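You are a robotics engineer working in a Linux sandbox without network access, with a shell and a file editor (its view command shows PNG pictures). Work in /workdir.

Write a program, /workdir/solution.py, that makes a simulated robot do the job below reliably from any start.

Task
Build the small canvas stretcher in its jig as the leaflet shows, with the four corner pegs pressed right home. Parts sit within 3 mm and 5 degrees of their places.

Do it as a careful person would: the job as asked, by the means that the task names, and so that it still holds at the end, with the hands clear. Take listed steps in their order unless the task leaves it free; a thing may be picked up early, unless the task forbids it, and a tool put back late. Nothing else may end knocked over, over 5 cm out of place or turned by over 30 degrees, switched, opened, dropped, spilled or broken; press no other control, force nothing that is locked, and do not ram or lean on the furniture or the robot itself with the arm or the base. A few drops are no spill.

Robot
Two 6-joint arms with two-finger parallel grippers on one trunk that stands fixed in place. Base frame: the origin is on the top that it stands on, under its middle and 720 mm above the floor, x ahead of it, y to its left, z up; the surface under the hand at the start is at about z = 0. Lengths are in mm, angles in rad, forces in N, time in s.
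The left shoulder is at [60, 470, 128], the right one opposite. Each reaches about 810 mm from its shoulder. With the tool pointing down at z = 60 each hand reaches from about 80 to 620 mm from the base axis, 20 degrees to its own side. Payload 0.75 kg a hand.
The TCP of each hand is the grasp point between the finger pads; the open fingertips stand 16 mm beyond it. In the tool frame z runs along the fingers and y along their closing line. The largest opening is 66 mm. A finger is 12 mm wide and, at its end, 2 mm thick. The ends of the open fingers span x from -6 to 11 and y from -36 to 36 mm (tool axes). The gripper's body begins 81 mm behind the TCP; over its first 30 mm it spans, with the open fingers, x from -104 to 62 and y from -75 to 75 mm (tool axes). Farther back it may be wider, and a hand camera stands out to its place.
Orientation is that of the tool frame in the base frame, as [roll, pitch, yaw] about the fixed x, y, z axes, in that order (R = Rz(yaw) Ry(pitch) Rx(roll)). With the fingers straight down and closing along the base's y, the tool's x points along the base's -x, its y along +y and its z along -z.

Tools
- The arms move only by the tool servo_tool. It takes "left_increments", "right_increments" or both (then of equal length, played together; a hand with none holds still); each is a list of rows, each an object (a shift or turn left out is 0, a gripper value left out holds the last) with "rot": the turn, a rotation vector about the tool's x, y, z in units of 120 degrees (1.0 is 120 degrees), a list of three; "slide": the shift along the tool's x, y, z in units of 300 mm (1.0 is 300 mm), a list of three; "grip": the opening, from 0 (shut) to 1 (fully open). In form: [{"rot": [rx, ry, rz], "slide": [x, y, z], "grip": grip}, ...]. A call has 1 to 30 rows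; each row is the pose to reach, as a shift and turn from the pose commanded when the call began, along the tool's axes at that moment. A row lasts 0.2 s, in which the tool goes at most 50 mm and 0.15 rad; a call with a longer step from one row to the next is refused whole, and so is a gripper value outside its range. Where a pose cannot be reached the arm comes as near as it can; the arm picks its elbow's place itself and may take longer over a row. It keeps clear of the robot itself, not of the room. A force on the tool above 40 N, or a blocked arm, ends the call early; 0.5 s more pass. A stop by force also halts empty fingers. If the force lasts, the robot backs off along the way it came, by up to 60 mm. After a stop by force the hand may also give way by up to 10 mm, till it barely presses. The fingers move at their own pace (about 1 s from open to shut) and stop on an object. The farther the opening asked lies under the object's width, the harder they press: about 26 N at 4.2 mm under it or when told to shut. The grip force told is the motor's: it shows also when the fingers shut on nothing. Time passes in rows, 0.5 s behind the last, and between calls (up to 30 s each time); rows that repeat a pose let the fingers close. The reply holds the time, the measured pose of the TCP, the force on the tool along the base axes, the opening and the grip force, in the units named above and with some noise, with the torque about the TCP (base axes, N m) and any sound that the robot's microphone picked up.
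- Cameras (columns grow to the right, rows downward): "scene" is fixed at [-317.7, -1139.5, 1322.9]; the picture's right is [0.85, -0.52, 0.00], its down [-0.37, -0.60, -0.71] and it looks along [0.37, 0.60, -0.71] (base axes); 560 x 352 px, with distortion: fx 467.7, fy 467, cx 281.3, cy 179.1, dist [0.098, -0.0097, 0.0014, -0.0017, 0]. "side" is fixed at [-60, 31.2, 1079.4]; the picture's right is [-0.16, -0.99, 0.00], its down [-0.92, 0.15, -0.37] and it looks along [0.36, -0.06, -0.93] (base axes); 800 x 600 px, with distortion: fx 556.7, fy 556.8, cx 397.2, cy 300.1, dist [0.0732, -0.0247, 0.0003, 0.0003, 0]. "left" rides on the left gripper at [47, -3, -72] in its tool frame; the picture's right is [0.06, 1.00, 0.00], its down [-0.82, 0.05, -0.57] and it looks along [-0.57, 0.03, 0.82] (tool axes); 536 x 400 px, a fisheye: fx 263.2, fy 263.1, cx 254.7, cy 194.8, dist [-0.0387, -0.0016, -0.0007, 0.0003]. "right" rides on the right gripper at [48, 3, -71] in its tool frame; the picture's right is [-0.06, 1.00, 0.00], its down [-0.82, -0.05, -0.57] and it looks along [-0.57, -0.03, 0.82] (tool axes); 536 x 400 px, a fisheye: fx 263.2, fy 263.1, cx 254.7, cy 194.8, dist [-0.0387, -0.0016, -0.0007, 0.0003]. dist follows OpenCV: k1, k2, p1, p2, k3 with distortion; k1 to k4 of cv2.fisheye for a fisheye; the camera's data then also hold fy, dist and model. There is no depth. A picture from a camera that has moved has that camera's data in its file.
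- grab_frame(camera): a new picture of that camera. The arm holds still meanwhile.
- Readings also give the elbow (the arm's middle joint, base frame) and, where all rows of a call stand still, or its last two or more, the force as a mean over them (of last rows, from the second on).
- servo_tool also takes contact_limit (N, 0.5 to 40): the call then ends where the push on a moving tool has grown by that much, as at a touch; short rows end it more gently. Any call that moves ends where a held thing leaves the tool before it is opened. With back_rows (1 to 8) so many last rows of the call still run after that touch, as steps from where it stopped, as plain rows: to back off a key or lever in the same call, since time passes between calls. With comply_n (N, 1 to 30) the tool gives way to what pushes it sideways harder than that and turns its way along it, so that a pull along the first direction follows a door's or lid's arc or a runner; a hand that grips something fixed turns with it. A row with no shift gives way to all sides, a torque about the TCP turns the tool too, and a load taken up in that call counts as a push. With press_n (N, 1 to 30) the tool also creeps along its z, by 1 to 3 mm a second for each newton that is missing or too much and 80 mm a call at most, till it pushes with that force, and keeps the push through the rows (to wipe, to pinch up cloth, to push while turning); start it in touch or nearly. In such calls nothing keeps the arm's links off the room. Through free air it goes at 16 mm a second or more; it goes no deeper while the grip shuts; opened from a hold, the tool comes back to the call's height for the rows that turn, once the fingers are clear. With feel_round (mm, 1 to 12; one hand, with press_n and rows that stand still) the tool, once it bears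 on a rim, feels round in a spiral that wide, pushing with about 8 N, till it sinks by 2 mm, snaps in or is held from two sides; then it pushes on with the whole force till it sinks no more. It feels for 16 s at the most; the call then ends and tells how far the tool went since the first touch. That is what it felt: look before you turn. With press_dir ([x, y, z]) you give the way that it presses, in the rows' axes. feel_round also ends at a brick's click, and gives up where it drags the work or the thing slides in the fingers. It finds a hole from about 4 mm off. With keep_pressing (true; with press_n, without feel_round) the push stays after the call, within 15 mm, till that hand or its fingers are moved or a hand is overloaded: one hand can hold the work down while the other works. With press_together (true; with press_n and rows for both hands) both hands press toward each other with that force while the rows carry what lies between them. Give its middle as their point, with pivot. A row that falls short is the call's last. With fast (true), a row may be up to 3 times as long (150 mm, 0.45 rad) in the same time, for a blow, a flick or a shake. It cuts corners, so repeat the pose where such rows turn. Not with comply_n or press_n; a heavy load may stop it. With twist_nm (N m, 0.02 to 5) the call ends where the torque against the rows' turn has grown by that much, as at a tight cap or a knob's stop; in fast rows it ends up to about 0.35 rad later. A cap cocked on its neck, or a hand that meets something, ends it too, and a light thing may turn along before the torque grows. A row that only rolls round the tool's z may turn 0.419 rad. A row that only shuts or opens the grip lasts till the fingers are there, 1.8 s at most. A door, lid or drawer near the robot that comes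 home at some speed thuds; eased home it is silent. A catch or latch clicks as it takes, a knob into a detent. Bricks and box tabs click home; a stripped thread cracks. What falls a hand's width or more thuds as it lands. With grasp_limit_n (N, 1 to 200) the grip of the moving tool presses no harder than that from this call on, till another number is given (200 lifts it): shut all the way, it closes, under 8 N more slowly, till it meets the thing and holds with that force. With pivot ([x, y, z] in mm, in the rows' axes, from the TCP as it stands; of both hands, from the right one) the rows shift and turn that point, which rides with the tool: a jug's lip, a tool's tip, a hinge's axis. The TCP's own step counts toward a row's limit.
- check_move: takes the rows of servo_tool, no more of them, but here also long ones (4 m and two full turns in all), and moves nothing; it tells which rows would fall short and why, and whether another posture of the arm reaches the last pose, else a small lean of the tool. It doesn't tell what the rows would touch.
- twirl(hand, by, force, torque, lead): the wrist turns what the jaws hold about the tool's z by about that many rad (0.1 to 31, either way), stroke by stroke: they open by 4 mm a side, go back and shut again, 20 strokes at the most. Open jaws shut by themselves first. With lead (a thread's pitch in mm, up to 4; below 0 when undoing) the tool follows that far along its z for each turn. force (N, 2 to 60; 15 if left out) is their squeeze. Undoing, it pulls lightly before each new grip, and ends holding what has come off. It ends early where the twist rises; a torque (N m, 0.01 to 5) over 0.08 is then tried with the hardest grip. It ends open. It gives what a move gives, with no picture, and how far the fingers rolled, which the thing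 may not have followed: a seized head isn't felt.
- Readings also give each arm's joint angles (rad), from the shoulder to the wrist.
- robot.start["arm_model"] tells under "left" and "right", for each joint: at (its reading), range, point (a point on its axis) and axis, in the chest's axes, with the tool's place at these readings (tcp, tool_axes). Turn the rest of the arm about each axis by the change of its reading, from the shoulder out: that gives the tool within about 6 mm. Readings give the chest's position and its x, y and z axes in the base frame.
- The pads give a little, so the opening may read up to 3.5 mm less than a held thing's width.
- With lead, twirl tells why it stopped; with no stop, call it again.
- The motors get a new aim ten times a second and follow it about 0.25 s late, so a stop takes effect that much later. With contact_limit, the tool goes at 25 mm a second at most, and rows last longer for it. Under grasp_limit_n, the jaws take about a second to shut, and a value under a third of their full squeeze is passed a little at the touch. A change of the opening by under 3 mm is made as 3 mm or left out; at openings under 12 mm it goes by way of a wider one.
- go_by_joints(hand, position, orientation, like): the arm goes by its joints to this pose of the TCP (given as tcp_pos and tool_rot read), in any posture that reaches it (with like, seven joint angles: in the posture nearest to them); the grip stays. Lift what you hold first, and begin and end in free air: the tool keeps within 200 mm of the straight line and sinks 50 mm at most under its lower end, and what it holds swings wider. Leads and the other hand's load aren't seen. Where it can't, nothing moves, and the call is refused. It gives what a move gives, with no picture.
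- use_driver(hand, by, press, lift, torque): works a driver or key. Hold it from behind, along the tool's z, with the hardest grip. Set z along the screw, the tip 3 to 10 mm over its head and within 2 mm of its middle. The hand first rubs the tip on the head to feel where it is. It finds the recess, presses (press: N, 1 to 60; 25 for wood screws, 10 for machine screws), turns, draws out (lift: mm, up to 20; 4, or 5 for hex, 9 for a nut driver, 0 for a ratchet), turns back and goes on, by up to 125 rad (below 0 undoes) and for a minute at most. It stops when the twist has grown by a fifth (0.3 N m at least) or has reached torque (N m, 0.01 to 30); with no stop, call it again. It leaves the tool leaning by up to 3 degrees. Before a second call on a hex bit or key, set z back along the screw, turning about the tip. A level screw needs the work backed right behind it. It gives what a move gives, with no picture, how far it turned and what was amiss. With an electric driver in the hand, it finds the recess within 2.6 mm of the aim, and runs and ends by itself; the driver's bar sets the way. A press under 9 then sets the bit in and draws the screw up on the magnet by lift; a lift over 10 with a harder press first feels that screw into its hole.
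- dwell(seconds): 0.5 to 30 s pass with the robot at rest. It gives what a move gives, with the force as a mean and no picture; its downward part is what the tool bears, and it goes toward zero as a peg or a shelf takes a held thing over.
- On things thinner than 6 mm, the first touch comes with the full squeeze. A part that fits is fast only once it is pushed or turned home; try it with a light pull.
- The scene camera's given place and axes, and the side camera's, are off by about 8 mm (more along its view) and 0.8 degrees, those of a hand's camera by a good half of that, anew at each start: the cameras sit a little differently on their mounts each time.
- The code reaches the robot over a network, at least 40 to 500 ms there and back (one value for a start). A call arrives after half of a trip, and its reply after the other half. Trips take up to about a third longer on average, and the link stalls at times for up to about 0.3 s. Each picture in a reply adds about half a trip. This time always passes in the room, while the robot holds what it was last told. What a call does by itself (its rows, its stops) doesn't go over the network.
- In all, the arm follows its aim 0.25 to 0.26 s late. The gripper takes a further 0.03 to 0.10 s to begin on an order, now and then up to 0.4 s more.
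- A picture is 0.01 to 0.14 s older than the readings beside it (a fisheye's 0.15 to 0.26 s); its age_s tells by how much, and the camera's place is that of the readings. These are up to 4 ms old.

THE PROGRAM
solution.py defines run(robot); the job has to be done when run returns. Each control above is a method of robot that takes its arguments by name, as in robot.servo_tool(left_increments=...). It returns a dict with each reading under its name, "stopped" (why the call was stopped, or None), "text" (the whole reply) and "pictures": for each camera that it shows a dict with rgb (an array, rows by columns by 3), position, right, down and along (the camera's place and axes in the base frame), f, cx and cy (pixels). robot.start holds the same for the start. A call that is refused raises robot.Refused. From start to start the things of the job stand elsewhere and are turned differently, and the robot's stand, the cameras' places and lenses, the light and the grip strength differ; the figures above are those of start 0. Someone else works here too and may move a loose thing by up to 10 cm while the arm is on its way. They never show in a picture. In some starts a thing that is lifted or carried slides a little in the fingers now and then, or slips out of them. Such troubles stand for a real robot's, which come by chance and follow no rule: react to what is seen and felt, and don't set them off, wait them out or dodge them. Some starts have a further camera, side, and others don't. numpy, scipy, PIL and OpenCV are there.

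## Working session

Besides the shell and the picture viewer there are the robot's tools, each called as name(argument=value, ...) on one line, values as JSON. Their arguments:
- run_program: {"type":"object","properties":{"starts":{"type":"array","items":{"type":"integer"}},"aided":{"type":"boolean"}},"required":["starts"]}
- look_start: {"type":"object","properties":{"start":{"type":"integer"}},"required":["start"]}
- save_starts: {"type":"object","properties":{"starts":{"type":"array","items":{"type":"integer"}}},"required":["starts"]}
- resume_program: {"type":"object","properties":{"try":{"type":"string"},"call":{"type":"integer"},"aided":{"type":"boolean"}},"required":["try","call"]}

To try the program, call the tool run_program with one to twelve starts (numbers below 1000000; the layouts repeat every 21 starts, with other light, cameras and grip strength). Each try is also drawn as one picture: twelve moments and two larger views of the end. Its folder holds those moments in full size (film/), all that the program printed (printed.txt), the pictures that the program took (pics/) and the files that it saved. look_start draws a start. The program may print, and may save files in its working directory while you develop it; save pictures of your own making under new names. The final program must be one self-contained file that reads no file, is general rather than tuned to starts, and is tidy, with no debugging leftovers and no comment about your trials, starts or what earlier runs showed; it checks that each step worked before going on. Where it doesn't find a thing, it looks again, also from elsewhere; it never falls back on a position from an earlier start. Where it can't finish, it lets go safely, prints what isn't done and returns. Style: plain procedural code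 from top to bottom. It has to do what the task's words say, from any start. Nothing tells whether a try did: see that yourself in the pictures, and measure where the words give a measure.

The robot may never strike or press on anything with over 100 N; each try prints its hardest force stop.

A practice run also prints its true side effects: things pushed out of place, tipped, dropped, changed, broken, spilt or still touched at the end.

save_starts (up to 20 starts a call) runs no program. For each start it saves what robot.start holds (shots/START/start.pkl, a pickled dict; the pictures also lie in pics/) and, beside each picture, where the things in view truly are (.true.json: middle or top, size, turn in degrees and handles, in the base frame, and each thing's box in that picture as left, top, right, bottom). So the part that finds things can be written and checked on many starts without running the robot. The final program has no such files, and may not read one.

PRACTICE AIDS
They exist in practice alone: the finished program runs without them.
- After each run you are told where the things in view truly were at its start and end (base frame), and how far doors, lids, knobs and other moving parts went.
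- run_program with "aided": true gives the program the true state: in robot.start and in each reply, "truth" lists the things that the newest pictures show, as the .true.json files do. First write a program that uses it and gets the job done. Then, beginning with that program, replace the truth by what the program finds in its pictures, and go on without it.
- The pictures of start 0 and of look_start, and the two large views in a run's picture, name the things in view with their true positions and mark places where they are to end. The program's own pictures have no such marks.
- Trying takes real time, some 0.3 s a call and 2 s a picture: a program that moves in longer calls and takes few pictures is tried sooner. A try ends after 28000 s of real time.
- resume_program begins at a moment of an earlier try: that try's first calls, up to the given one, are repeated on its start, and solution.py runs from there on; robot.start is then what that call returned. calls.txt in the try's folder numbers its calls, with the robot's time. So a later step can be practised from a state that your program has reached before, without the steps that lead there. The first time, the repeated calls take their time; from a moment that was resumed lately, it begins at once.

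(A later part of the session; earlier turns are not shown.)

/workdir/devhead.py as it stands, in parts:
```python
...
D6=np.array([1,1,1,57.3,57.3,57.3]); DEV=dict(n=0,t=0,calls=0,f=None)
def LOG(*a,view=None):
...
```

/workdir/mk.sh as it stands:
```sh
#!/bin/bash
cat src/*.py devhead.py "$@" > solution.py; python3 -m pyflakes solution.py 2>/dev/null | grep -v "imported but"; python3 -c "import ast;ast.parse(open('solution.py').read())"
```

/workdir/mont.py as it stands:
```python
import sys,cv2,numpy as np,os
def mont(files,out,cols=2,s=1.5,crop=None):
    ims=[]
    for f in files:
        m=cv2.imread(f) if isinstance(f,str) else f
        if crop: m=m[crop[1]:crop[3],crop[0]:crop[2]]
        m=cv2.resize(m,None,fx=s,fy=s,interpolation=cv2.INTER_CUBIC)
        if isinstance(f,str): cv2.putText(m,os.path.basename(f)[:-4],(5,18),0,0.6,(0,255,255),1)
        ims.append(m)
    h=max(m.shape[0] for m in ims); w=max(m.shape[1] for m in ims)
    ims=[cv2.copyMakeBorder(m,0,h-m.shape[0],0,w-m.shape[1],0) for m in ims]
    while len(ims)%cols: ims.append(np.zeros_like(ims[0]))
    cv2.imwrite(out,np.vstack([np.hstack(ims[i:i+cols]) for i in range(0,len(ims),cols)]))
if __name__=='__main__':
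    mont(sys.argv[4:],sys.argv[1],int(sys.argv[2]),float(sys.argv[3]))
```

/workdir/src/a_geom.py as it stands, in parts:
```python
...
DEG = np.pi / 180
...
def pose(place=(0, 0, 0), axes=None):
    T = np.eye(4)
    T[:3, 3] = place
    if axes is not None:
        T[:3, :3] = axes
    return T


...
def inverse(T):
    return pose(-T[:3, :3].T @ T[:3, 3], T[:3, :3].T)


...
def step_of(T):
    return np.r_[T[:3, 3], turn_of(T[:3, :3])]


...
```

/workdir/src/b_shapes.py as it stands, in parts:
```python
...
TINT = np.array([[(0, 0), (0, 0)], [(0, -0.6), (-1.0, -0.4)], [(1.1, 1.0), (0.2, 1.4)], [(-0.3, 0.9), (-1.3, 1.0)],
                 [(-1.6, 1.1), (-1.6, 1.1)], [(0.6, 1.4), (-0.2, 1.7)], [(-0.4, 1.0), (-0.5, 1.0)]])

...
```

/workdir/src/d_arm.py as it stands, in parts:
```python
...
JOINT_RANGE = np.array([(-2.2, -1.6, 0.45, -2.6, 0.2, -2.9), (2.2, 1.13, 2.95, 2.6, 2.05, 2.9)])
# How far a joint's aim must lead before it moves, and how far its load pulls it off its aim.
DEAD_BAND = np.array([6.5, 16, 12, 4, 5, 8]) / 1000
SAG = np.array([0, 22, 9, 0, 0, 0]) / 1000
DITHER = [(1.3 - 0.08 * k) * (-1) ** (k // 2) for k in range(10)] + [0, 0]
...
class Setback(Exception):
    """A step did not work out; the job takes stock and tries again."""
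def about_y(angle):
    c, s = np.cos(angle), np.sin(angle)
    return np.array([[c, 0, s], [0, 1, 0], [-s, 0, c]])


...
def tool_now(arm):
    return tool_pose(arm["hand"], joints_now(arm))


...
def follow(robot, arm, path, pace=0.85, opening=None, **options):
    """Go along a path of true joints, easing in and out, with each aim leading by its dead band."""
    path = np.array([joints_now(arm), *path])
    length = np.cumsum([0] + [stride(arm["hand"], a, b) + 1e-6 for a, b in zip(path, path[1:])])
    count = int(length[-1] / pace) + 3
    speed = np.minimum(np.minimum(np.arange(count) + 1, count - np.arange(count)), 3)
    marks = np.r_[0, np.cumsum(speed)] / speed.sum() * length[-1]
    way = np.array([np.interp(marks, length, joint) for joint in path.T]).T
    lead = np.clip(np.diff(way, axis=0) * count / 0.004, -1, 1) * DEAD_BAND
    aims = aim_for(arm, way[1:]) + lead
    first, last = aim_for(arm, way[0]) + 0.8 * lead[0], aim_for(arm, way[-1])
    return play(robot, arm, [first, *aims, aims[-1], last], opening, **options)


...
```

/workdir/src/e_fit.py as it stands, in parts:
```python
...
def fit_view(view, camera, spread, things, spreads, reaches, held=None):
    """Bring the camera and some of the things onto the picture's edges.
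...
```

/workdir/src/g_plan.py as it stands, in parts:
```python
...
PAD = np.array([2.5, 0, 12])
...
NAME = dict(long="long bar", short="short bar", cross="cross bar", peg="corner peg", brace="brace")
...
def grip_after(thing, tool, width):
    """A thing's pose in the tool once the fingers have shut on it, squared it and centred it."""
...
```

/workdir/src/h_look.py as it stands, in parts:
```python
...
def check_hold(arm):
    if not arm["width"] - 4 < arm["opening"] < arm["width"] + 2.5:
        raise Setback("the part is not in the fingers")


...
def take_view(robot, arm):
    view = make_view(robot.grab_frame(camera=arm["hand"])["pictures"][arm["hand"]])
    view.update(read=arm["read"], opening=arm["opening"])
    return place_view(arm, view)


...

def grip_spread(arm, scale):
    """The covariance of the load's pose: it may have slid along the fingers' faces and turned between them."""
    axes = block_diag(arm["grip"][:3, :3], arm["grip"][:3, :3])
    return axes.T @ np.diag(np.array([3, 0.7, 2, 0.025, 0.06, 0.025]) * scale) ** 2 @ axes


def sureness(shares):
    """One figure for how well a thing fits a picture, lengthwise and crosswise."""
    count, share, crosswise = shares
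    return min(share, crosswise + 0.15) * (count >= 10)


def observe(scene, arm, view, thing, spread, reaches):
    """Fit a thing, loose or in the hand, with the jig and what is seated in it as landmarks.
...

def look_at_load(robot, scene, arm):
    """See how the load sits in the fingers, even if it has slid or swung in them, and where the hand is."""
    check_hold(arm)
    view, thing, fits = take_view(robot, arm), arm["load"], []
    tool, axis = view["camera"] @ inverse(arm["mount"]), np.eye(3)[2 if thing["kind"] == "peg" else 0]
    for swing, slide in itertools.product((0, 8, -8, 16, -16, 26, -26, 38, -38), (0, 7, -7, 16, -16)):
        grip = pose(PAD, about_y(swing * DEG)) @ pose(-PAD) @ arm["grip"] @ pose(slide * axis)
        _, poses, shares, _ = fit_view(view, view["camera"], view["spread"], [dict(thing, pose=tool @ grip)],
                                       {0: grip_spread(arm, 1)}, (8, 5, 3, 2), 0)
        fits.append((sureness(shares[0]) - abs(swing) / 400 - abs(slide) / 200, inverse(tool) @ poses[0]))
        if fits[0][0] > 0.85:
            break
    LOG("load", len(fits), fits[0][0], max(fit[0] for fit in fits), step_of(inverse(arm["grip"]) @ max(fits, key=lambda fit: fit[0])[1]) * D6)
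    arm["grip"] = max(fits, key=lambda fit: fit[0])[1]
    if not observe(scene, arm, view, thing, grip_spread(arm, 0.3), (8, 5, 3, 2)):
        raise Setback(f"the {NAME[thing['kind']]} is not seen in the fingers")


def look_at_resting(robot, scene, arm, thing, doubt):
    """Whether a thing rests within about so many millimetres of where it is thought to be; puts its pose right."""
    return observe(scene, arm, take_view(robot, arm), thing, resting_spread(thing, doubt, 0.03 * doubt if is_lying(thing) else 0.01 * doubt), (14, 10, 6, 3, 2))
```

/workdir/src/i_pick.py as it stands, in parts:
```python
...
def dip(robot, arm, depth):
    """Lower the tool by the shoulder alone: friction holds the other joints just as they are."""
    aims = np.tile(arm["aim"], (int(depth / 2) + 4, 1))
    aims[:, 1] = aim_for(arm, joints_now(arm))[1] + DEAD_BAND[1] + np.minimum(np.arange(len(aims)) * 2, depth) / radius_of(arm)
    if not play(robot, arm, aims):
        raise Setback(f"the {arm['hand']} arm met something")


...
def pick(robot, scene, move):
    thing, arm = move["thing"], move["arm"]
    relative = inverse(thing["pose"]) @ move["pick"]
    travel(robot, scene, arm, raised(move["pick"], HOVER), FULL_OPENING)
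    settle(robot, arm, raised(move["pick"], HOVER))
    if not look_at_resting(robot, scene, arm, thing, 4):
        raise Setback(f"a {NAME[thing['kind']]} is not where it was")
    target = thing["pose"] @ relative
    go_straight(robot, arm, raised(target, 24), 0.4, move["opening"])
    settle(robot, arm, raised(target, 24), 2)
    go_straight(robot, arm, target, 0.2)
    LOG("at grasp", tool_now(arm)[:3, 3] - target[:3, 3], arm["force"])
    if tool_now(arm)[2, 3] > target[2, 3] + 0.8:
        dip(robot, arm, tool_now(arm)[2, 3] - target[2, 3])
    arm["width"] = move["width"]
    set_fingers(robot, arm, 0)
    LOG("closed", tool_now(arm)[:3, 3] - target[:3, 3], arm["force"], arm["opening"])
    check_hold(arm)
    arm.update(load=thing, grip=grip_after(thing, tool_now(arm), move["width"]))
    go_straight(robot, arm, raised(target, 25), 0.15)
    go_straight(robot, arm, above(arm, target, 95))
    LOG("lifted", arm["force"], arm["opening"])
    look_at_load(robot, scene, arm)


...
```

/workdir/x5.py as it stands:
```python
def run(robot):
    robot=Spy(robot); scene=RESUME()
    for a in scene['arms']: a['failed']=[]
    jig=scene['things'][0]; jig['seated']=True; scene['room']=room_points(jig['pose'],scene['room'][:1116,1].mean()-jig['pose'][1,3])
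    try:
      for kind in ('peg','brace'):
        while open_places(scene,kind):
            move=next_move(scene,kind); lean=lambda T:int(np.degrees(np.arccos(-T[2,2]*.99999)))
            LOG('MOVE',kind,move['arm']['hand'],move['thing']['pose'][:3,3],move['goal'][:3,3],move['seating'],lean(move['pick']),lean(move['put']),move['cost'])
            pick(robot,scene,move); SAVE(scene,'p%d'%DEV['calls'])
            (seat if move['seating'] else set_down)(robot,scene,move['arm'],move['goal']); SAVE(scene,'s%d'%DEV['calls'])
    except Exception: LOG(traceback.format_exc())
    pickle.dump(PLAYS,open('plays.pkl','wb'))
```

resume_program(try="009_start4", call=258)

```text
start 4: the program ran to its end; ended at 530 s after 14 calls; force stops 0; side effects: st peg1 is still touched; picture: runs/014_start4/film.png
truly, at the start (base frame, mm): long stretcher bar middle [371.0, 215.0, 17.0], turned 1.0 degrees; short stretcher bar middle [383.0, 348.0, 17.0], turned 5.0 degrees; long stretcher bar middle [352.0, 281.0, 17.0], turned -2.0 degrees; short stretcher bar middle [328.0, -212.0, 17.0], turned 0.0 degrees; cross bar middle [367.0, 443.0, 9.0], turned 169.0 degrees; small mitred brace middle [123.0, -247.0, 6.0], turned -132.0 degrees; small mitred brace middle [211.0, -351.0, 6.0], turned 91.0 degrees; small mitred brace middle [287.0, -337.0, 6.0], turned -68.0 degrees; small mitred brace middle [368.0, -334.0, 6.0], turned 90.0 degrees; corner peg middle [397.0, -180.0, 5.0], turned -116.0 degrees; corner peg middle [427.0, -314.0, 24.0], turned -6.0 degrees; corner peg middle [423.0, -354.0, 24.0], turned -6.0 degrees; corner peg middle [354.0, -456.0, 5.0], turned -139.0 degrees; green paint pot middle [323.0, 541.0, 28.0], turned -90.0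 degrees; oil bottle middle [403.0, 613.0, 37.0], turned -90.0 degrees; peg block middle [425.0, -334.0, 9.0], turned -96.0 degrees
truly, at the end (base frame, mm): long stretcher bar middle [433.0, 0.0, 29.0], turned -90.0 degrees; short stretcher bar middle [328.0, 135.0, 29.0], turned 0.0 degrees; long stretcher bar middle [223.0, 0.0, 29.0], turned -90.0 degrees; short stretcher bar middle [328.0, -135.0, 29.0], turned 0.0 degrees; cross bar middle [328.0, -1.0, 21.0], turned 180.0 degrees; small mitred brace middle [123.0, -247.0, 6.0], turned -132.0 degrees; small mitred brace middle [211.0, -351.0, 6.0], turned 91.0 degrees; small mitred brace middle [287.0, -337.0, 6.0], turned -68.0 degrees; small mitred brace middle [368.0, -334.0, 6.0], turned 90.0 degrees; corner peg middle [397.0, -180.0, 5.0], turned -116.0 degrees; corner peg middle [432.0, -135.0, 122.0], turned 9.0 degrees; corner peg middle [424.0, -354.0, 24.0], turned -7.0 degrees; corner peg middle [354.0, -456.0, 5.0], turned -139.0 degrees; leaflet middle [600.0, -32.0, 133.0], turned -90.0 degrees; green paint pot middle [323.0, 541.0, 28.0], turned -90.0 degrees; peg block middle [426.0, -334.0, 9.0], turned -97.0 degrees
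```

```bash
cd /workdir && cat runs/014_start4/log.txt | sed 's/  */ /g' | grep -v SAG | cut -c1-220 | head -70
```

```text
258 0 MOVE peg right [ 437.77 -310.37 24. ] [ 440.5 -132.43 30. ] True 0 0 0.34
262 512 observe peg pe:18/0.94/1.00 ji:86/0.98/0.99 bl:256/0.99/0.98 br:120/1.00/1.00 sh:103/0.99/0.94 cam [-0.15 -0.04 0.36 0.07 -0.08 -0.23] thing [-1.71 0.63 -0. -0. 0. -0. ] #1
265 520 at grasp [-2.12 -0.8 -3.4 ] [-1.2 -0.6 -2.3]
266 521 closed [-1.92 -0.68 -3.08] [ 0.3 -0.6 0. ] 8.60
268 526 lifted [-0.3 -0.3 1.4] 8.60
269 526 load 45 0.81 0.90 [ 1.7 -3.82 -15.58 -11.49 -5.05 -0.02]
269 526 observe peg pe:13/1.00/1.00 ji:132/0.97/0.98 sh:154/0.98/0.96 cr:32/1.00/1.00 cam [-0.05 -0.48 0.75 0.08 -0.02 -0.16] thing [-0.26 0.24 -0.94 -0.18 0.02 0.13] #2
269 526 SAVED p269
272 530 load 45 0.85 0.89 [-0.88 1.56 6.94 -1.77 -0.73 -0.01]
272 530 observe peg pe:11/0.82/0.85 ji:110/0.83/0.78 sh:26/1.00/1.00 lo:34/0.91/1.00 sh:118/1.00/1.00 cr:161/0.99/0.75 cam [ 0.21 -0.91 0.1 0.24 -0.21 -0. ] thing [-0.79 1.33 -0.5 0.25 0.31 -0.07] #3
272 530 Traceback (most recent call last):
 File "solution.py", line 1549, in run
 (seat if move['seating'] else set_down)(robot,scene,move['arm'],move['goal']); SAVE(scene,'s%d'%DEV['calls'])
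 ~~~~~~~~~~~~~~~~~~~~~~~~~~~~~~~~~~~~~~~^^^^^^^^^^^^^^^^^^^^^^^^^^^^^^^^^^^^^^
 File "solution.py", line 1492, in seat
 leaving = carry_over(robot, scene, arm, place, ENTRY[kind])
 File "solution.py", line 1385, in carry_over
 raise Setback(f"the {NAME[arm['load']['kind']]} has shifted too far in the fingers")
<run_path>.Setback: the corner peg has shifted too far in the fingers
```

```bash
cd /workdir && python3 mont.py w/m.png 2 0.8 runs/014_start4/v002.jpg runs/014_start4/v003.jpg
```

```text
(no output)
```

View /workdir/w/m.png

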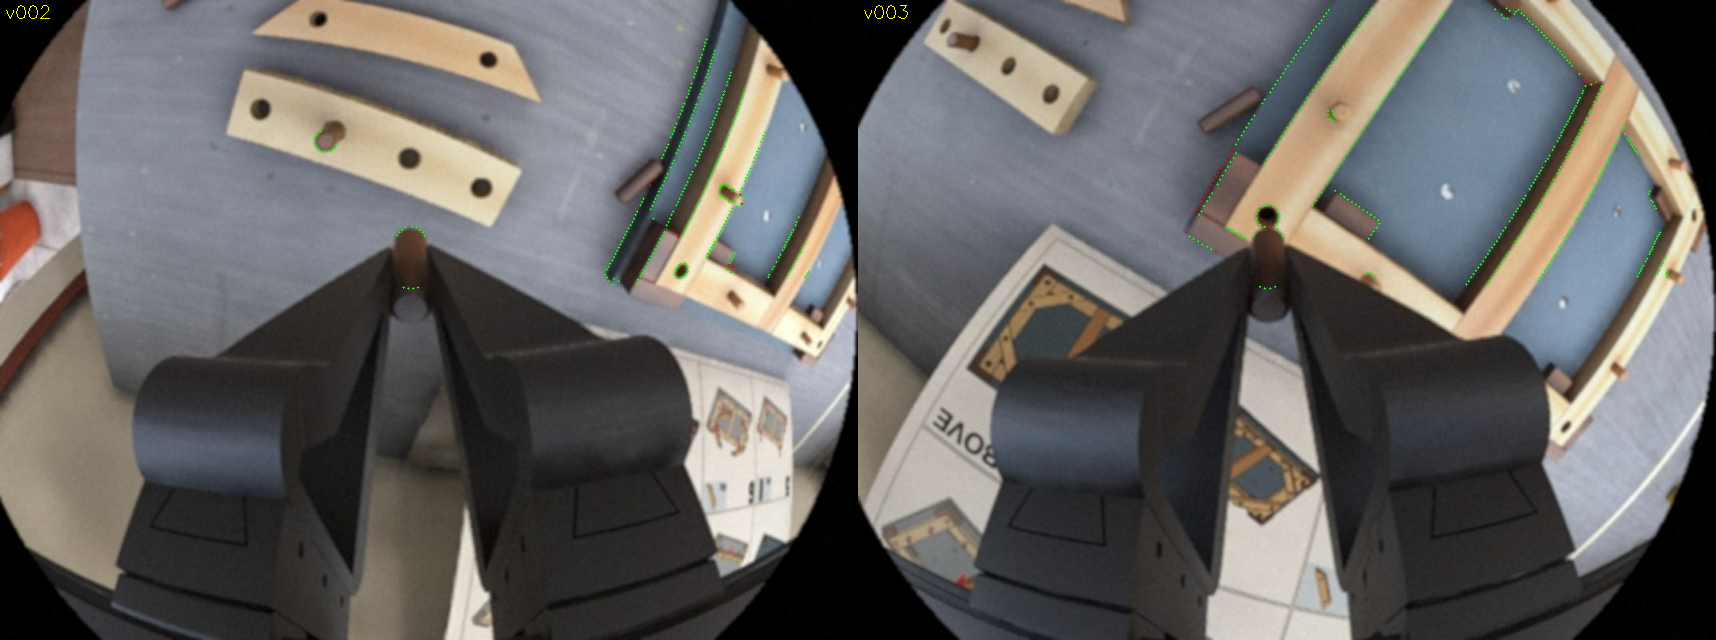

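```bash
cd /workdir && python3 - <<'E'
p='src/b_shapes.py'; s=open(p).read()
s=s.replace('[(-0.4, 1.0), (-0.5, 1.0)]])','[(-0.4, 0.6), (-0.5, 1.1)]])')
open(p,'w').write(s)
p='src/d_arm.py'; s=open(p).read()
s=s.replace('count / 0.004, -1, 1) * DEAD_BAND','count / 0.004, -1, 1) * DRAG')
s=s.replace('''# How far a joint's aim must lead before it moves, and how far its load pulls it off its aim.
DEAD_BAND = np.array([6.5, 16, 12, 4, 5, 8]) / 1000
''','''# How far a joint's aim must lead before it moves and while it moves, and how far its load pulls it off its aim.
DEAD_BAND = np.array([6.5, 16, 12, 4, 5, 8]) / 1000
DRAG = 0.72 * DEAD_BAND
''')
open(p,'w').write(s)
p='src/h_look.py'; s=open(p).read()
a=s.index('def grip_spread'); b=s.index('def sureness')
s=s[:a]+'''def grip_spread(arm, grip):
    """The covariance of a load's pose: it may have shifted along the fingers' faces and swung between them."""
    own = (1.5, 0.5, 0.7, 0.01, 0.015, 0.01) if arm["load"]["kind"] == "peg" else (3, 0.7, 2, 0.025, 0.06, 0.025)
    axes = block_diag(grip[:3, :3], grip[:3, :3])
    return axes.T @ np.diag(own) ** 2 @ axes


'''+s[b:]
a=s.index('def look_at_load'); b=s.index('def look_at_resting')
s=s[:a]+'''def look_at_load(robot, scene, arm):
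    """See how the load sits in the fingers, even if it has slid or swung in them, and where the hand is."""
    check_hold(arm)
    view, thing, fits = take_view(robot, arm), arm["load"], []
    tool, axis = view["camera"] @ inverse(arm["mount"]), np.eye(3)[2 if thing["kind"] == "peg" else 0]
    for swing, slide in itertools.product((0, 8, -8, 16, -16, 26, -26, 38, -38), (0, 7, -7, 16, -16)):
        grip = pose(PAD, about_y(swing * DEG)) @ pose(-PAD) @ arm["taken"] @ pose(slide * axis)
        _, poses, shares, _ = fit_view(view, view["camera"], view["spread"], [dict(thing, pose=tool @ grip)],
                                       {0: grip_spread(arm, grip)}, (8, 5, 3, 2), 0)
        fits.append((sureness(shares[0]) - abs(swing) / 200 - abs(slide) / 100, inverse(tool) @ poses[0]))
        if fits[0][0] > 0.92 - 1.1 / np.sqrt(shares[0][0] + 1) and len(fits) == 1:
            break
    else:
        arm["taken"] = max(fits, key=lambda fit: fit[0])[1]
        LOG("LOAD SEARCH", fits[0][0], max(fit[0] for fit in fits), step_of(inverse(arm["grip"]) @ arm["taken"]) * D6)
    arm["grip"] = arm["taken"]
    if not observe(scene, arm, view, thing, grip_spread(arm, arm["grip"]), (8, 5, 3, 2)):
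        raise Setback(f"the {NAME[thing['kind']]} is not seen in the fingers")


'''+s[b:]
open(p,'w').write(s)
p='src/i_pick.py'; s=open(p).read()
s=s.replace('''    arm.update(load=thing, grip=grip_after(thing, tool_now(arm), move["width"]))
''','''    arm["grip"] = arm["taken"] = grip_after(thing, tool_now(arm), move["width"])
    arm["load"] = thing
''').replace("[1] + DEAD_BAND[1] + np.minimum","[1] + DRAG[1] + np.minimum")
open(p,'w').write(s)
E
./mk.sh w/ck.py x5.py
```

```text
(no output)
```

resume_program(try="009_start4", call=258)

```text
start 4: the program ran to its end; ended at 559 s after 30 calls; force stops 0; side effects: st peg1 is still touched; picture: runs/015_start4/film.png
truly, at the start (base frame, mm): long stretcher bar middle [371.0, 215.0, 17.0], turned 1.0 degrees; short stretcher bar middle [383.0, 348.0, 17.0], turned 5.0 degrees; long stretcher bar middle [352.0, 281.0, 17.0], turned -2.0 degrees; short stretcher bar middle [328.0, -212.0, 17.0], turned 0.0 degrees; cross bar middle [367.0, 443.0, 9.0], turned 169.0 degrees; small mitred brace middle [123.0, -247.0, 6.0], turned -132.0 degrees; small mitred brace middle [211.0, -351.0, 6.0], turned 91.0 degrees; small mitred brace middle [287.0, -337.0, 6.0], turned -68.0 degrees; small mitred brace middle [368.0, -334.0, 6.0], turned 90.0 degrees; corner peg middle [397.0, -180.0, 5.0], turned -116.0 degrees; corner peg middle [427.0, -314.0, 24.0], turned -6.0 degrees; corner peg middle [423.0, -354.0, 24.0], turned -6.0 degrees; corner peg middle [354.0, -456.0, 5.0], turned -139.0 degrees; green paint pot middle [323.0, 541.0, 28.0], turned -90.0 degrees; oil bottle middle [403.0, 613.0, 37.0], turned -90.0 degrees; peg block middle [425.0, -334.0, 9.0], turned -96.0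 degrees
truly, at the end (base frame, mm): long stretcher bar middle [433.0, 0.0, 29.0], turned -90.0 degrees; short stretcher bar middle [328.0, 135.0, 29.0], turned 0.0 degrees; long stretcher bar middle [223.0, 0.0, 29.0], turned -90.0 degrees; short stretcher bar middle [328.0, -135.0, 29.0], turned 0.0 degrees; cross bar middle [328.0, -1.0, 21.0], turned 180.0 degrees; small mitred brace middle [123.0, -247.0, 6.0], turned -132.0 degrees; small mitred brace middle [211.0, -351.0, 6.0], turned 91.0 degrees; small mitred brace middle [287.0, -337.0, 6.0], turned -68.0 degrees; small mitred brace middle [368.0, -334.0, 6.0], turned 90.0 degrees; corner peg middle [397.0, -180.0, 5.0], turned -116.0 degrees; corner peg middle [436.0, -133.0, 55.0], turned 9.0 degrees; corner peg middle [423.0, -354.0, 24.0], turned -6.0 degrees; corner peg middle [354.0, -456.0, 5.0], turned -139.0 degrees; leaflet middle [600.0, -32.0, 133.0], turned -90.0 degrees; peg block middle [425.0, -334.0, 9.0], turned -96.0 degrees; green paint pot middle [323.0, 541.0, 28.0], turned -90.0 degrees
```

```bash
cd /workdir && cat > lg.sh <<'E'
#!/bin/bash
# lg.sh run from to : compact log
sed 's/  */ /g; s/\[ /[/g; s/ \]/]/g; s/\b0\.\([0-9]\)/.\1/g' runs/$1*/log.txt | grep -v ' SAG ' | awk -v a=${2:-0} -v b=${3:-99999} '($1+0>=a && $1+0<=b) || $1!~/^[0-9]/' | cut -c1-${W:-200}
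E
chmod +x lg.sh; ./lg.sh 015 | head -60
```

```text
258 0 MOVE peg right [437.77 -310.37 24.] [440.5 -132.43 30.] True 0 0 .34
262 512 observe peg pe:24/.75/.75 ji:85/.98/.99 bl:255/.99/.97 br:123/1.00/1.00 sh:104/.99/.94 pe:27/.74/.78 cam [-.25 -.07 .39 .06 -.11 -.26] thing [-1.88 .54 -0. -0. 0. -0.] #1
266 523 at grasp [-.07 -.35 -.9] [-.5 -.6 -1.]
267 524 closed [.03 -.45 -.8] [-.1 -1.1 .4] 8.70
269 529 lifted [.3 -.3 -.2] 8.70
270 529 observe peg pe:23/1.00/1.00 ji:123/.98/.98 sh:143/.99/.96 cr:28/1.00/1.00 cam [-.23 -.52 .74 .11 .01 -.16] thing [.18 -.81 -1.14 -.6 -.2 .14] #2
270 529 SAVED p270
273 532 observe peg pe:15/.93/.94 ji:120/.84/.84 sh:23/1.00/1.00 lo:82/.70/.86 sh:76/.97/.96 cr:156/.99/.67 cam [-.03 -.41 .14 .1 .05 -.15] thing [.28 -.52 -.44 -.31 -.06 .15] #3
273 532 line up 0 [-5.02 -3.13 0. -5.04 5.51 -.14] height 61.74 goal [.17 .06 .03]
276 538 observe peg pe:24/.83/.82 ji:126/.74/.75 lo:55/1.00/1.00 sh:119/.79/1.00 cr:94/1.00/1.00 cam [.12 -.63 -.01 .1 .1 -.17] thing [.24 .1 -.54 -.32 -.11 .2] #4
276 538 line up 1 [-1.78 -.97 0. .08 .01 -.05] height 15.45 goal [.05 .15 -.05]
279 543 observe peg pe:23/.96/.95 ji:107/.83/.90 lo:48/1.00/1.00 sh:110/.76/.86 cr:83/1.00/1.00 cam [.03 -.63 .11 .1 .15 -.16] thing [.35 -.18 -.67 -.41 -.22 .22] #5
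279 543 line up 2 [1.19 1.5 0. .08 -.26 .32] height 9.05 goal [-.01 .17 -.06]
281 546 observe peg pe:24/.88/.86 ji:111/.83/.88 lo:40/1.00/1.00 sh:109/.77/.95 cr:81/1.00/1.00 cam [-.12 -.54 .32 .06 .18 -.17] thing [.28 -.34 -.69 -.32 -.19 .25] #6
281 546 line up 3 [-.98 .2 0. -.34 .35 -.14] height 9.34 goal [.03 .16 -.08]
283 549 observe peg pe:25/1.00/1.00 ji:119/.84/.89 lo:44/.98/.75 sh:114/.81/1.00 cr:84/1.00/1.00 cam [.23 -.6 .14 .1 .14 -.11] thing [.49 -.12 -.64 -.33 -.22 .17] #7
283 549 line up 4 [.62 .18 0. -.31 -.05 .05] height 9.46 goal [.09 .18 -.06]
285 552 LOAD SEARCH .68 .70 [-1.06 3.28 .13 8.12 3.76 -0.]
285 552 observe peg pe:22/.73/.83 ji:117/.84/.90 lo:42/1.00/1.00 sh:97/.75/.86 cr:84/1.00/1.00 pe:58/.67/.75 cam [.25 -.69 .29 .13 .12 -.09] thing [.56 .16 -.65 .13 -.03 .15] #8
285 552 line up 5 [-3.08 -2.11 0. -5.48 7.3 -.2] height 9.81 goal [-0. .15 -.07]
288 559 LOAD SEARCH .41 .71 [-.9 1.29 6.34 -14.03 -6.5 .02]
288 559 observe peg pe:20/.85/.84 ji:116/.85/.87 lo:63/1.00/1.00 sh:115/.98/.97 cr:88/1.00/1.00 cam [.35 -.75 .51 .13 .21 -.19] thing [.29 1. -.79 .51 .13 .27] #9
288 559 Traceback (most recent call last):
 File "solution.py", line 1554, in run
 (seat if move['seating'] else set_down)(robot,scene,move['arm'],move['goal']); SAVE(scene,'s%d'%DEV['calls'])
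 ~~~~~~~~~~~~~~~~~~~~~~~~~~~~~~~~~~~~~~~^^^^^^^^^^^^^^^^^^^^^^^^^^^^^^^^^^^^^^
 File "solution.py", line 1498, in seat
 goal = line_up(robot, scene, arm, place)
 File "solution.py", line 1461, in line_up
 raise Setback(f"the {NAME[kind]} could not be lined up")
<run_path>.Setback: the corner peg could not be lined up
```

```bash
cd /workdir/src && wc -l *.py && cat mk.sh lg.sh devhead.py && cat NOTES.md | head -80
```

```text
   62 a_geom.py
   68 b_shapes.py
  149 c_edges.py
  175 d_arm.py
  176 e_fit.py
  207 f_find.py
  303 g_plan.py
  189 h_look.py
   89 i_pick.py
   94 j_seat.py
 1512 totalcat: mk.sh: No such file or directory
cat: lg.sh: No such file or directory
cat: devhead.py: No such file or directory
```

```bash
cd /workdir/src && cat a_geom.py b_shapes.py d_arm.py
```

```text
import itertools

import cv2
import numpy as np
from scipy.linalg import block_diag
from scipy.optimize import least_squares
from scipy.spatial import cKDTree
from scipy.spatial.transform import Rotation

HANDS = ("left", "right")
UP = np.array([0.0, 0.0, 1.0])
DEG = np.pi / 180


# ---------------------------------------------------------------- poses (4 x 4, mm)

def pose(place=(0, 0, 0), axes=None):
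    T = np.eye(4)
    T[:3, 3] = place
    if axes is not None:
        T[:3, :3] = axes
    return T


def turn(vector):
    return cv2.Rodrigues(np.array(vector, float))[0]


def turn_of(axes):
    return Rotation.from_matrix(axes).as_rotvec()


def flat(x, y, z=0.0, yaw=0.0):
    return pose((x, y, z), turn((0, 0, yaw)))


def yaw_of(T):
    return np.arctan2(T[1, 0], T[0, 0])


def wrap(angle, period=2 * np.pi):
    return (angle + period / 2) % period - period / 2


def inverse(T):
    return pose(-T[:3, :3].T @ T[:3, 3], T[:3, :3].T)


def carry(T, points):
    return np.asarray(points, float) @ T[:3, :3].T + T[:3, 3]


def nudge(step):
    return pose(step[:3], turn(step[3:]))


def step_of(T):
    return np.r_[T[:3, 3], turn_of(T[:3, :3])]


def unit(v):
    return v / np.maximum(np.linalg.norm(v, axis=-1, keepdims=True), 1e-9)


# ---------------------------------------------------------------- shapes of the kit and the fingers

TABLE, PLATE, WOOD, WALNUT, BORE, CHERRY, PEG = range(7)
# Rough shade and hue (log of brightness, log of red over blue) of each paint on an upward and on a sideways face.
TINT = np.array([[(0, 0), (0, 0)], [(0, -0.6), (-1.0, -0.4)], [(1.1, 1.0), (0.2, 1.4)], [(-0.3, 0.9), (-1.3, 1.0)],
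                 [(-1.6, 1.1), (-1.6, 1.1)], [(0.6, 1.4), (-0.2, 1.7)], [(-0.4, 0.6), (-0.5, 1.1)]])


def box(x0, x1, y0, y1, z0, z1, paint):
    (x0, x1), (y0, y1) = sorted((x0, x1)), sorted((y0, y1))
    return [(x0, y0), (x1, y0), (x1, y1), (x0, y1)], z0, z1, paint


def make_shape(prisms=(), rods=(), bores=()):
    """Upright prisms, upright rods (x, y, radius, z0, z1, paint) and the mouths of bores (x, y, radius, z)."""
    solids, points, tangents = [], [], []
    ring = np.arange(24) * np.pi / 12
    ring = np.c_[np.cos(ring), np.sin(ring)]
    rounds = [((x, y) + 1.004 * r * ring, z0, z1, paint) for x, y, r, z0, z1, paint in rods]
    for number, (corners, z0, z1, paint) in enumerate(list(prisms) + rounds):
        corners = np.array(corners, float)
        ahead = np.roll(corners, -1, 0)
        out = unit(ahead - corners) @ [[0, -1], [1, 0]]
        normals = np.r_[np.c_[out, 0 * out[:, 0]], [UP, -UP]]
        offsets = np.r_[(out * corners).sum(1), z1, -z0]
        faces = np.round(normals @ (310, 73, 17) + offsets * 7.3) * 8 + paint
        if number >= len(prisms):
            faces[:-2] = faces[0]
        middle = np.r_[corners.mean(0), (z0 + z1) / 2]
        radius = np.hypot(np.linalg.norm(corners - middle[:2], axis=1).max(), (z1 - z0) / 2)
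        solids.append((normals, offsets, faces, paint, middle, radius))
        for a, b in zip(corners, ahead) if number < len(prisms) else ():
            for start, end in (((*a, z0), (*b, z0)), ((*a, z1), (*b, z1)), ((*a, z0), (*a, z1))):
                along = np.subtract(end, start)
                count = max(2, round(np.linalg.norm(along) / 2.5))
                points.append(start + np.outer((np.arange(count) + 0.5) / count, along))
                tangents.append(np.tile(unit(along), (count, 1)))
    for x, y, r, z in [(x, y, r, z) for x, y, r, z0, z1, _ in rods for z in (z0, z1)] + list(bores):
        points.append(np.c_[(x, y) + r * ring, np.full(len(ring), z)])
        tangents.append(np.c_[-ring[:, 1], ring[:, 0], np.zeros(len(ring))])
    return dict(solids=solids, prisms=list(prisms) + rounds, rods=list(rods), bores=list(bores),
                points=np.concatenate(points), tangents=np.concatenate(tangents))


def make_kit():
    """The jig and the parts, each in its own axes: x along it, z up from its foot (a peg: along z, from its middle)."""
    ends, corners = (-1, 1), [(a, b) for a in (-1, 1) for b in (-1, 1)]
    jig = [box(-137.5, 137.5, -167.5, 167.5, 0, 12, PLATE)]
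    for a, b in corners:
        jig += [box(a * 120.5, a * 133.7, b * 116, b * 163.7, 12, 29.5, WALNUT),
                box(a * 86, a * 120.5, b * 150.5, b * 163.7, 12, 29.5, WALNUT),
                box(a * 77.2, a * 89.4, b * 85, b * 111.7, 12, 22, WALNUT)]
    return dict(
        jig=make_shape(jig),
        long=make_shape([box(-150, 150, -15, 15, 0, 9, WOOD)] + [box(a * 15.4, a * 119.5, -15, 15, 9, 18, WOOD) for a in ends],
                        [(a * 75, 0, 3.9, 18, 34, WOOD) for a in ends], [(a * 135, 0, 5.4, 9) for a in ends]),
        short=make_shape([box(-120, 120, -15, 15, 9, 18, WOOD), box(-89.5, 89.5, -15, 15, 0, 9, WOOD)],
                         [(a * 45, 0, 3.9, 18, 34, WOOD) for a in ends], [(a * 105, 0, 5.4, 18) for a in ends]),
        cross=make_shape([box(-120, 120, -15, 15, 9, 18, CHERRY), box(-89.5, 89.5, -15, 15, 0, 9, CHERRY)]),
        brace=make_shape([([(-75.6, -12), (75.6, -12), (51.6, 12), (-51.6, 12)], 0, 12, WOOD)], [],
                         [(a * 42.43, 0, 4.4, 12) for a in ends]),
        block=make_shape([box(-75, 75, -18, 18, 0, 18, WOOD)], [], [(x, 0, 5.6, 18) for x in (-60, -20, 20, 60)]),
        peg=make_shape([], [(0, 0, 5, -18, 18, PEG)]))


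KIT = make_kit()


# ---------------------------------------------------------------- arms

SHOULDER = {"left": np.array([60.0, 470, 128]), "right": np.array([60.0, -470, 128])}
UPPER_ARM, FOREARM, HAND = np.array([59.55, 0, 300]), 300.0, 199.8
JOINT_RANGE = np.array([(-2.2, -1.6, 0.45, -2.6, 0.2, -2.9), (2.2, 1.13, 2.95, 2.6, 2.05, 2.9)])
# How far a joint's aim must lead before it moves and while it moves, and how far its load pulls it off its aim.
DEAD_BAND = np.array([6.5, 16, 12, 4, 5, 8]) / 1000
DRAG = 0.72 * DEAD_BAND
SAG = np.array([0, 22, 9, 0, 0, 0]) / 1000
DITHER = [(1.3 - 0.08 * k) * (-1) ** (k // 2) for k in range(10)] + [0, 0]
FULL_OPENING = 66.0
# Standard deviations of a joint reading's steady error, and of its play from picture to picture.
JOINT_ERROR = np.array([2, 2, 2, 4, 2.5, 2.5]) * DEG
JOINT_PLAY = np.array([3, 3, 3, 5, 4, 10]) / 1000


class Setback(Exception):
    """A step did not work out; the job takes stock and tries again."""


def about_y(angle):
    c, s = np.cos(angle), np.sin(angle)
    return np.array([[c, 0, s], [0, 1, 0], [-s, 0, c]])


def about_z(angle):
    c, s = np.cos(angle), np.sin(angle)
    return np.array([[c, -s, 0], [s, c, 0], [0, 0, 1]])


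def downward(heading, lean=0.0):
    """Tool axes with the camera facing along heading and the fingers leaning that way."""
    return about_z(heading) @ about_y(np.pi - lean)


def tool_pose(hand, q):
    upper = about_z(q[0]) @ about_y(q[1])
    fore = upper @ about_y(q[2])
    axes = fore @ about_z(q[3]) @ about_y(q[4]) @ about_z(q[5])
    return pose(SHOULDER[hand] + upper @ UPPER_ARM + fore[:, 2] * FOREARM + axes[:, 2] * HAND, axes)


def joints_for(hand, T):
    """The joints for a tool pose (or many), elbow up; a straight elbow where it is out of reach."""
    x, y, z = np.moveaxis(T[..., :3, 3] - T[..., :3, 2] * HAND - SHOULDER[hand], -1, 0)
    upper, crank = np.linalg.norm(UPPER_ARM), np.arctan2(UPPER_ARM[0], UPPER_ARM[2])
    bend = np.arccos(np.clip((x * x + y * y + z * z - upper ** 2 - FOREARM ** 2) / (2 * upper * FOREARM), -1, 1))
    swing = np.arctan2(y, x)
    lean = np.arctan2(np.hypot(x, y), z) - crank - np.arctan2(FOREARM * np.sin(bend), upper + FOREARM * np.cos(bend))
    cs, ss, cp, sp = np.cos(swing), np.sin(swing), np.cos(lean + bend + crank), np.sin(lean + bend + crank)
    rest = np.stack([cs * cp, ss * cp, -sp, -ss, cs, 0 * cs, cs * sp, ss * sp, cp], -1).reshape(*cs.shape, 3, 3) @ T[..., :3, :3]
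    return np.stack([swing, lean, bend + crank, np.arctan2(rest[..., 1, 2], rest[..., 0, 2]),
                     np.arccos(np.clip(rest[..., 2, 2], -1, 1)), np.arctan2(rest[..., 2, 1], -rest[..., 2, 0])], -1)


def joint_slopes(hand, q, rider):
    """The step of something that rides on the tool, in its own axes, for each radian of each joint."""
    back = inverse(tool_pose(hand, q) @ rider)
    return np.array([step_of(back @ tool_pose(hand, q + 1e-5 * axis) @ rider) for axis in np.eye(6)]).T / 1e-5


def make_arm(robot, hand):
    arm = dict(hand=hand, offset=np.zeros(6), local=np.zeros(6), sag=SAG.copy(), sights=[],
               doubt=np.diag(JOINT_ERROR ** 2), parked=False, load=None, failed=[])
    take_readings(arm, robot.start)
    picture = robot.grab_frame(camera=hand)["pictures"][hand]
    camera = pose(picture["position"], np.array([picture["right"], picture["down"], picture["along"]]).T)
    arm["mount"] = arm["drawn_mount"] = nudge(step_of(inverse(tool_pose(hand, arm["read"])) @ camera))
    arm["aim"] = arm["read"] - arm["sag"]
    return arm


def take_readings(arm, reply):
    hand = arm["hand"]
    axes = Rotation.from_euler("xyz", reply[hand + "_tool_rot"]).as_matrix()
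    arm.update(read=joints_for(hand, pose(reply[hand + "_tcp_pos"], axes)), opening=reply[hand + "_opening"],
               force=np.array(reply[hand + "_ft_force"]), stopped=reply.get("stopped"))


def joints_now(arm):
    """The true joints: the readings with what the pictures have shown of their errors."""
    return arm["read"] + arm["offset"] + arm["local"]


def tool_now(arm):
    return tool_pose(arm["hand"], joints_now(arm))


def aim_for(arm, q):
    return q - arm["offset"] - arm["local"] - arm["sag"]


def rows_for(arm, aims):
    back = inverse(tool_pose(arm["hand"], arm["aim"]))
    steps = [step_of(back @ tool_pose(arm["hand"], aim)) for aim in aims]
    for before, step in zip(steps, steps[1:]):
        step[3:] = min(step[3:], step[3:] - 2 * np.pi * unit(step[3:]), key=lambda spin: np.linalg.norm(spin - before[3:]))
    return [{"slide": (step[:3] / 300).tolist(), "rot": (step[3:] / (120 * DEG)).tolist()} for step in steps]


def stride(hand, a, b):
    """The step between two sets of joints, as a share of what one row may do."""
    step = step_of(inverse(tool_pose(hand, a)) @ tool_pose(hand, b))
    return max(np.linalg.norm(step[:3]) / 48, np.linalg.norm(step[3:]) / 0.143)


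def play(robot, arm, aims, opening=None, **options):
    """Give the joints these aims, one a row. False if the robot stopped on the way."""
    aims = np.concatenate([np.linspace(a, b, int(stride(arm["hand"], a, b)) + 2)[1:]
                           for a, b in zip([arm["aim"], *aims], aims)])
    for first in range(0, len(aims), 30):
        rows = rows_for(arm, aims[first:first + 30])
        if opening is not None:
            rows[0]["grip"] = min(1.0, float(opening) / FULL_OPENING)
        take_readings(arm, robot.servo_tool(**{arm["hand"] + "_increments": rows}, **options))
        arm["aim"] = aims[first:first + 30][-1]
        if arm["stopped"]:
            arm["aim"] = arm["read"] - arm["sag"]
            return False
    return True


def renew_aim(robot, arm):
    """Tell the arm, in free air, to be where it is, so that its aim is known again."""
    arm["aim"] = arm["read"] - arm["sag"]
    T = tool_pose(arm["hand"], arm["aim"])
    angles = Rotation.from_matrix(T[:3, :3]).as_euler("xyz")
    take_readings(arm, robot.go_by_joints(hand=arm["hand"], position=T[:3, 3].tolist(), orientation=angles.tolist()))


def follow(robot, arm, path, pace=0.85, opening=None, **options):
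    """Go along a path of true joints, easing in and out, with each aim leading by its dead band."""
    path = np.array([joints_now(arm), *path])
    length = np.cumsum([0] + [stride(arm["hand"], a, b) + 1e-6 for a, b in zip(path, path[1:])])
    count = int(length[-1] / pace) + 3
    speed = np.minimum(np.minimum(np.arange(count) + 1, count - np.arange(count)), 3)
    marks = np.r_[0, np.cumsum(speed)] / speed.sum() * length[-1]
    way = np.array([np.interp(marks, length, joint) for joint in path.T]).T
    lead = np.clip(np.diff(way, axis=0) * count / 0.004, -1, 1) * DRAG
    aims = aim_for(arm, way[1:]) + lead
    first, last = aim_for(arm, way[0]) + 0.8 * lead[0], aim_for(arm, way[-1])
    return play(robot, arm, [first, *aims, aims[-1], last], opening, **options)


def straight(arm, start, end):
    """True joints along a straight line of the tool."""
    shift, spin = end[:3, 3] - start[:3, 3], turn_of(end[:3, :3] @ start[:3, :3].T)
    shares = np.linspace(0, 1, int(np.linalg.norm(shift) / 15 + np.linalg.norm(spin) / 0.1) + 2)[1:]
    return [joints_for(arm["hand"], pose(start[:3, 3] + s * shift, turn(s * spin) @ start[:3, :3])) for s in shares]


def shake(robot, arm, aim, band):
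    """Swing the aim to and fro, less and less, so that friction leaves the joints in the middle of their dead bands."""
    if not play(robot, arm, [aim + share * band for share in DITHER]):
        raise Setback(f"the {arm['hand']} arm met something")


def settle(robot, arm, T, within=np.inf):
    """Bring the tool, in free air, to rest at this pose, and learn how far the joints sag there."""
    q = joints_for(arm["hand"], T)
    for _ in range(2):
        shake(robot, arm, aim_for(arm, q), DEAD_BAND)
        miss = np.linalg.norm(tool_now(arm)[:3, 3] - T[:3, 3])
        LOG("SAG", arm["hand"], q, (arm["read"] - arm["aim"]) * 1000, miss)
        if miss > 18:
            raise Setback(f"the {arm['hand']} arm is held up")
        arm["sag"] += 0.8 * (joints_now(arm) - q)
        if miss < within:
            break


def set_fingers(robot, arm, opening, **options):
    return play(robot, arm, [arm["aim"]] * 2, opening, **options)
```

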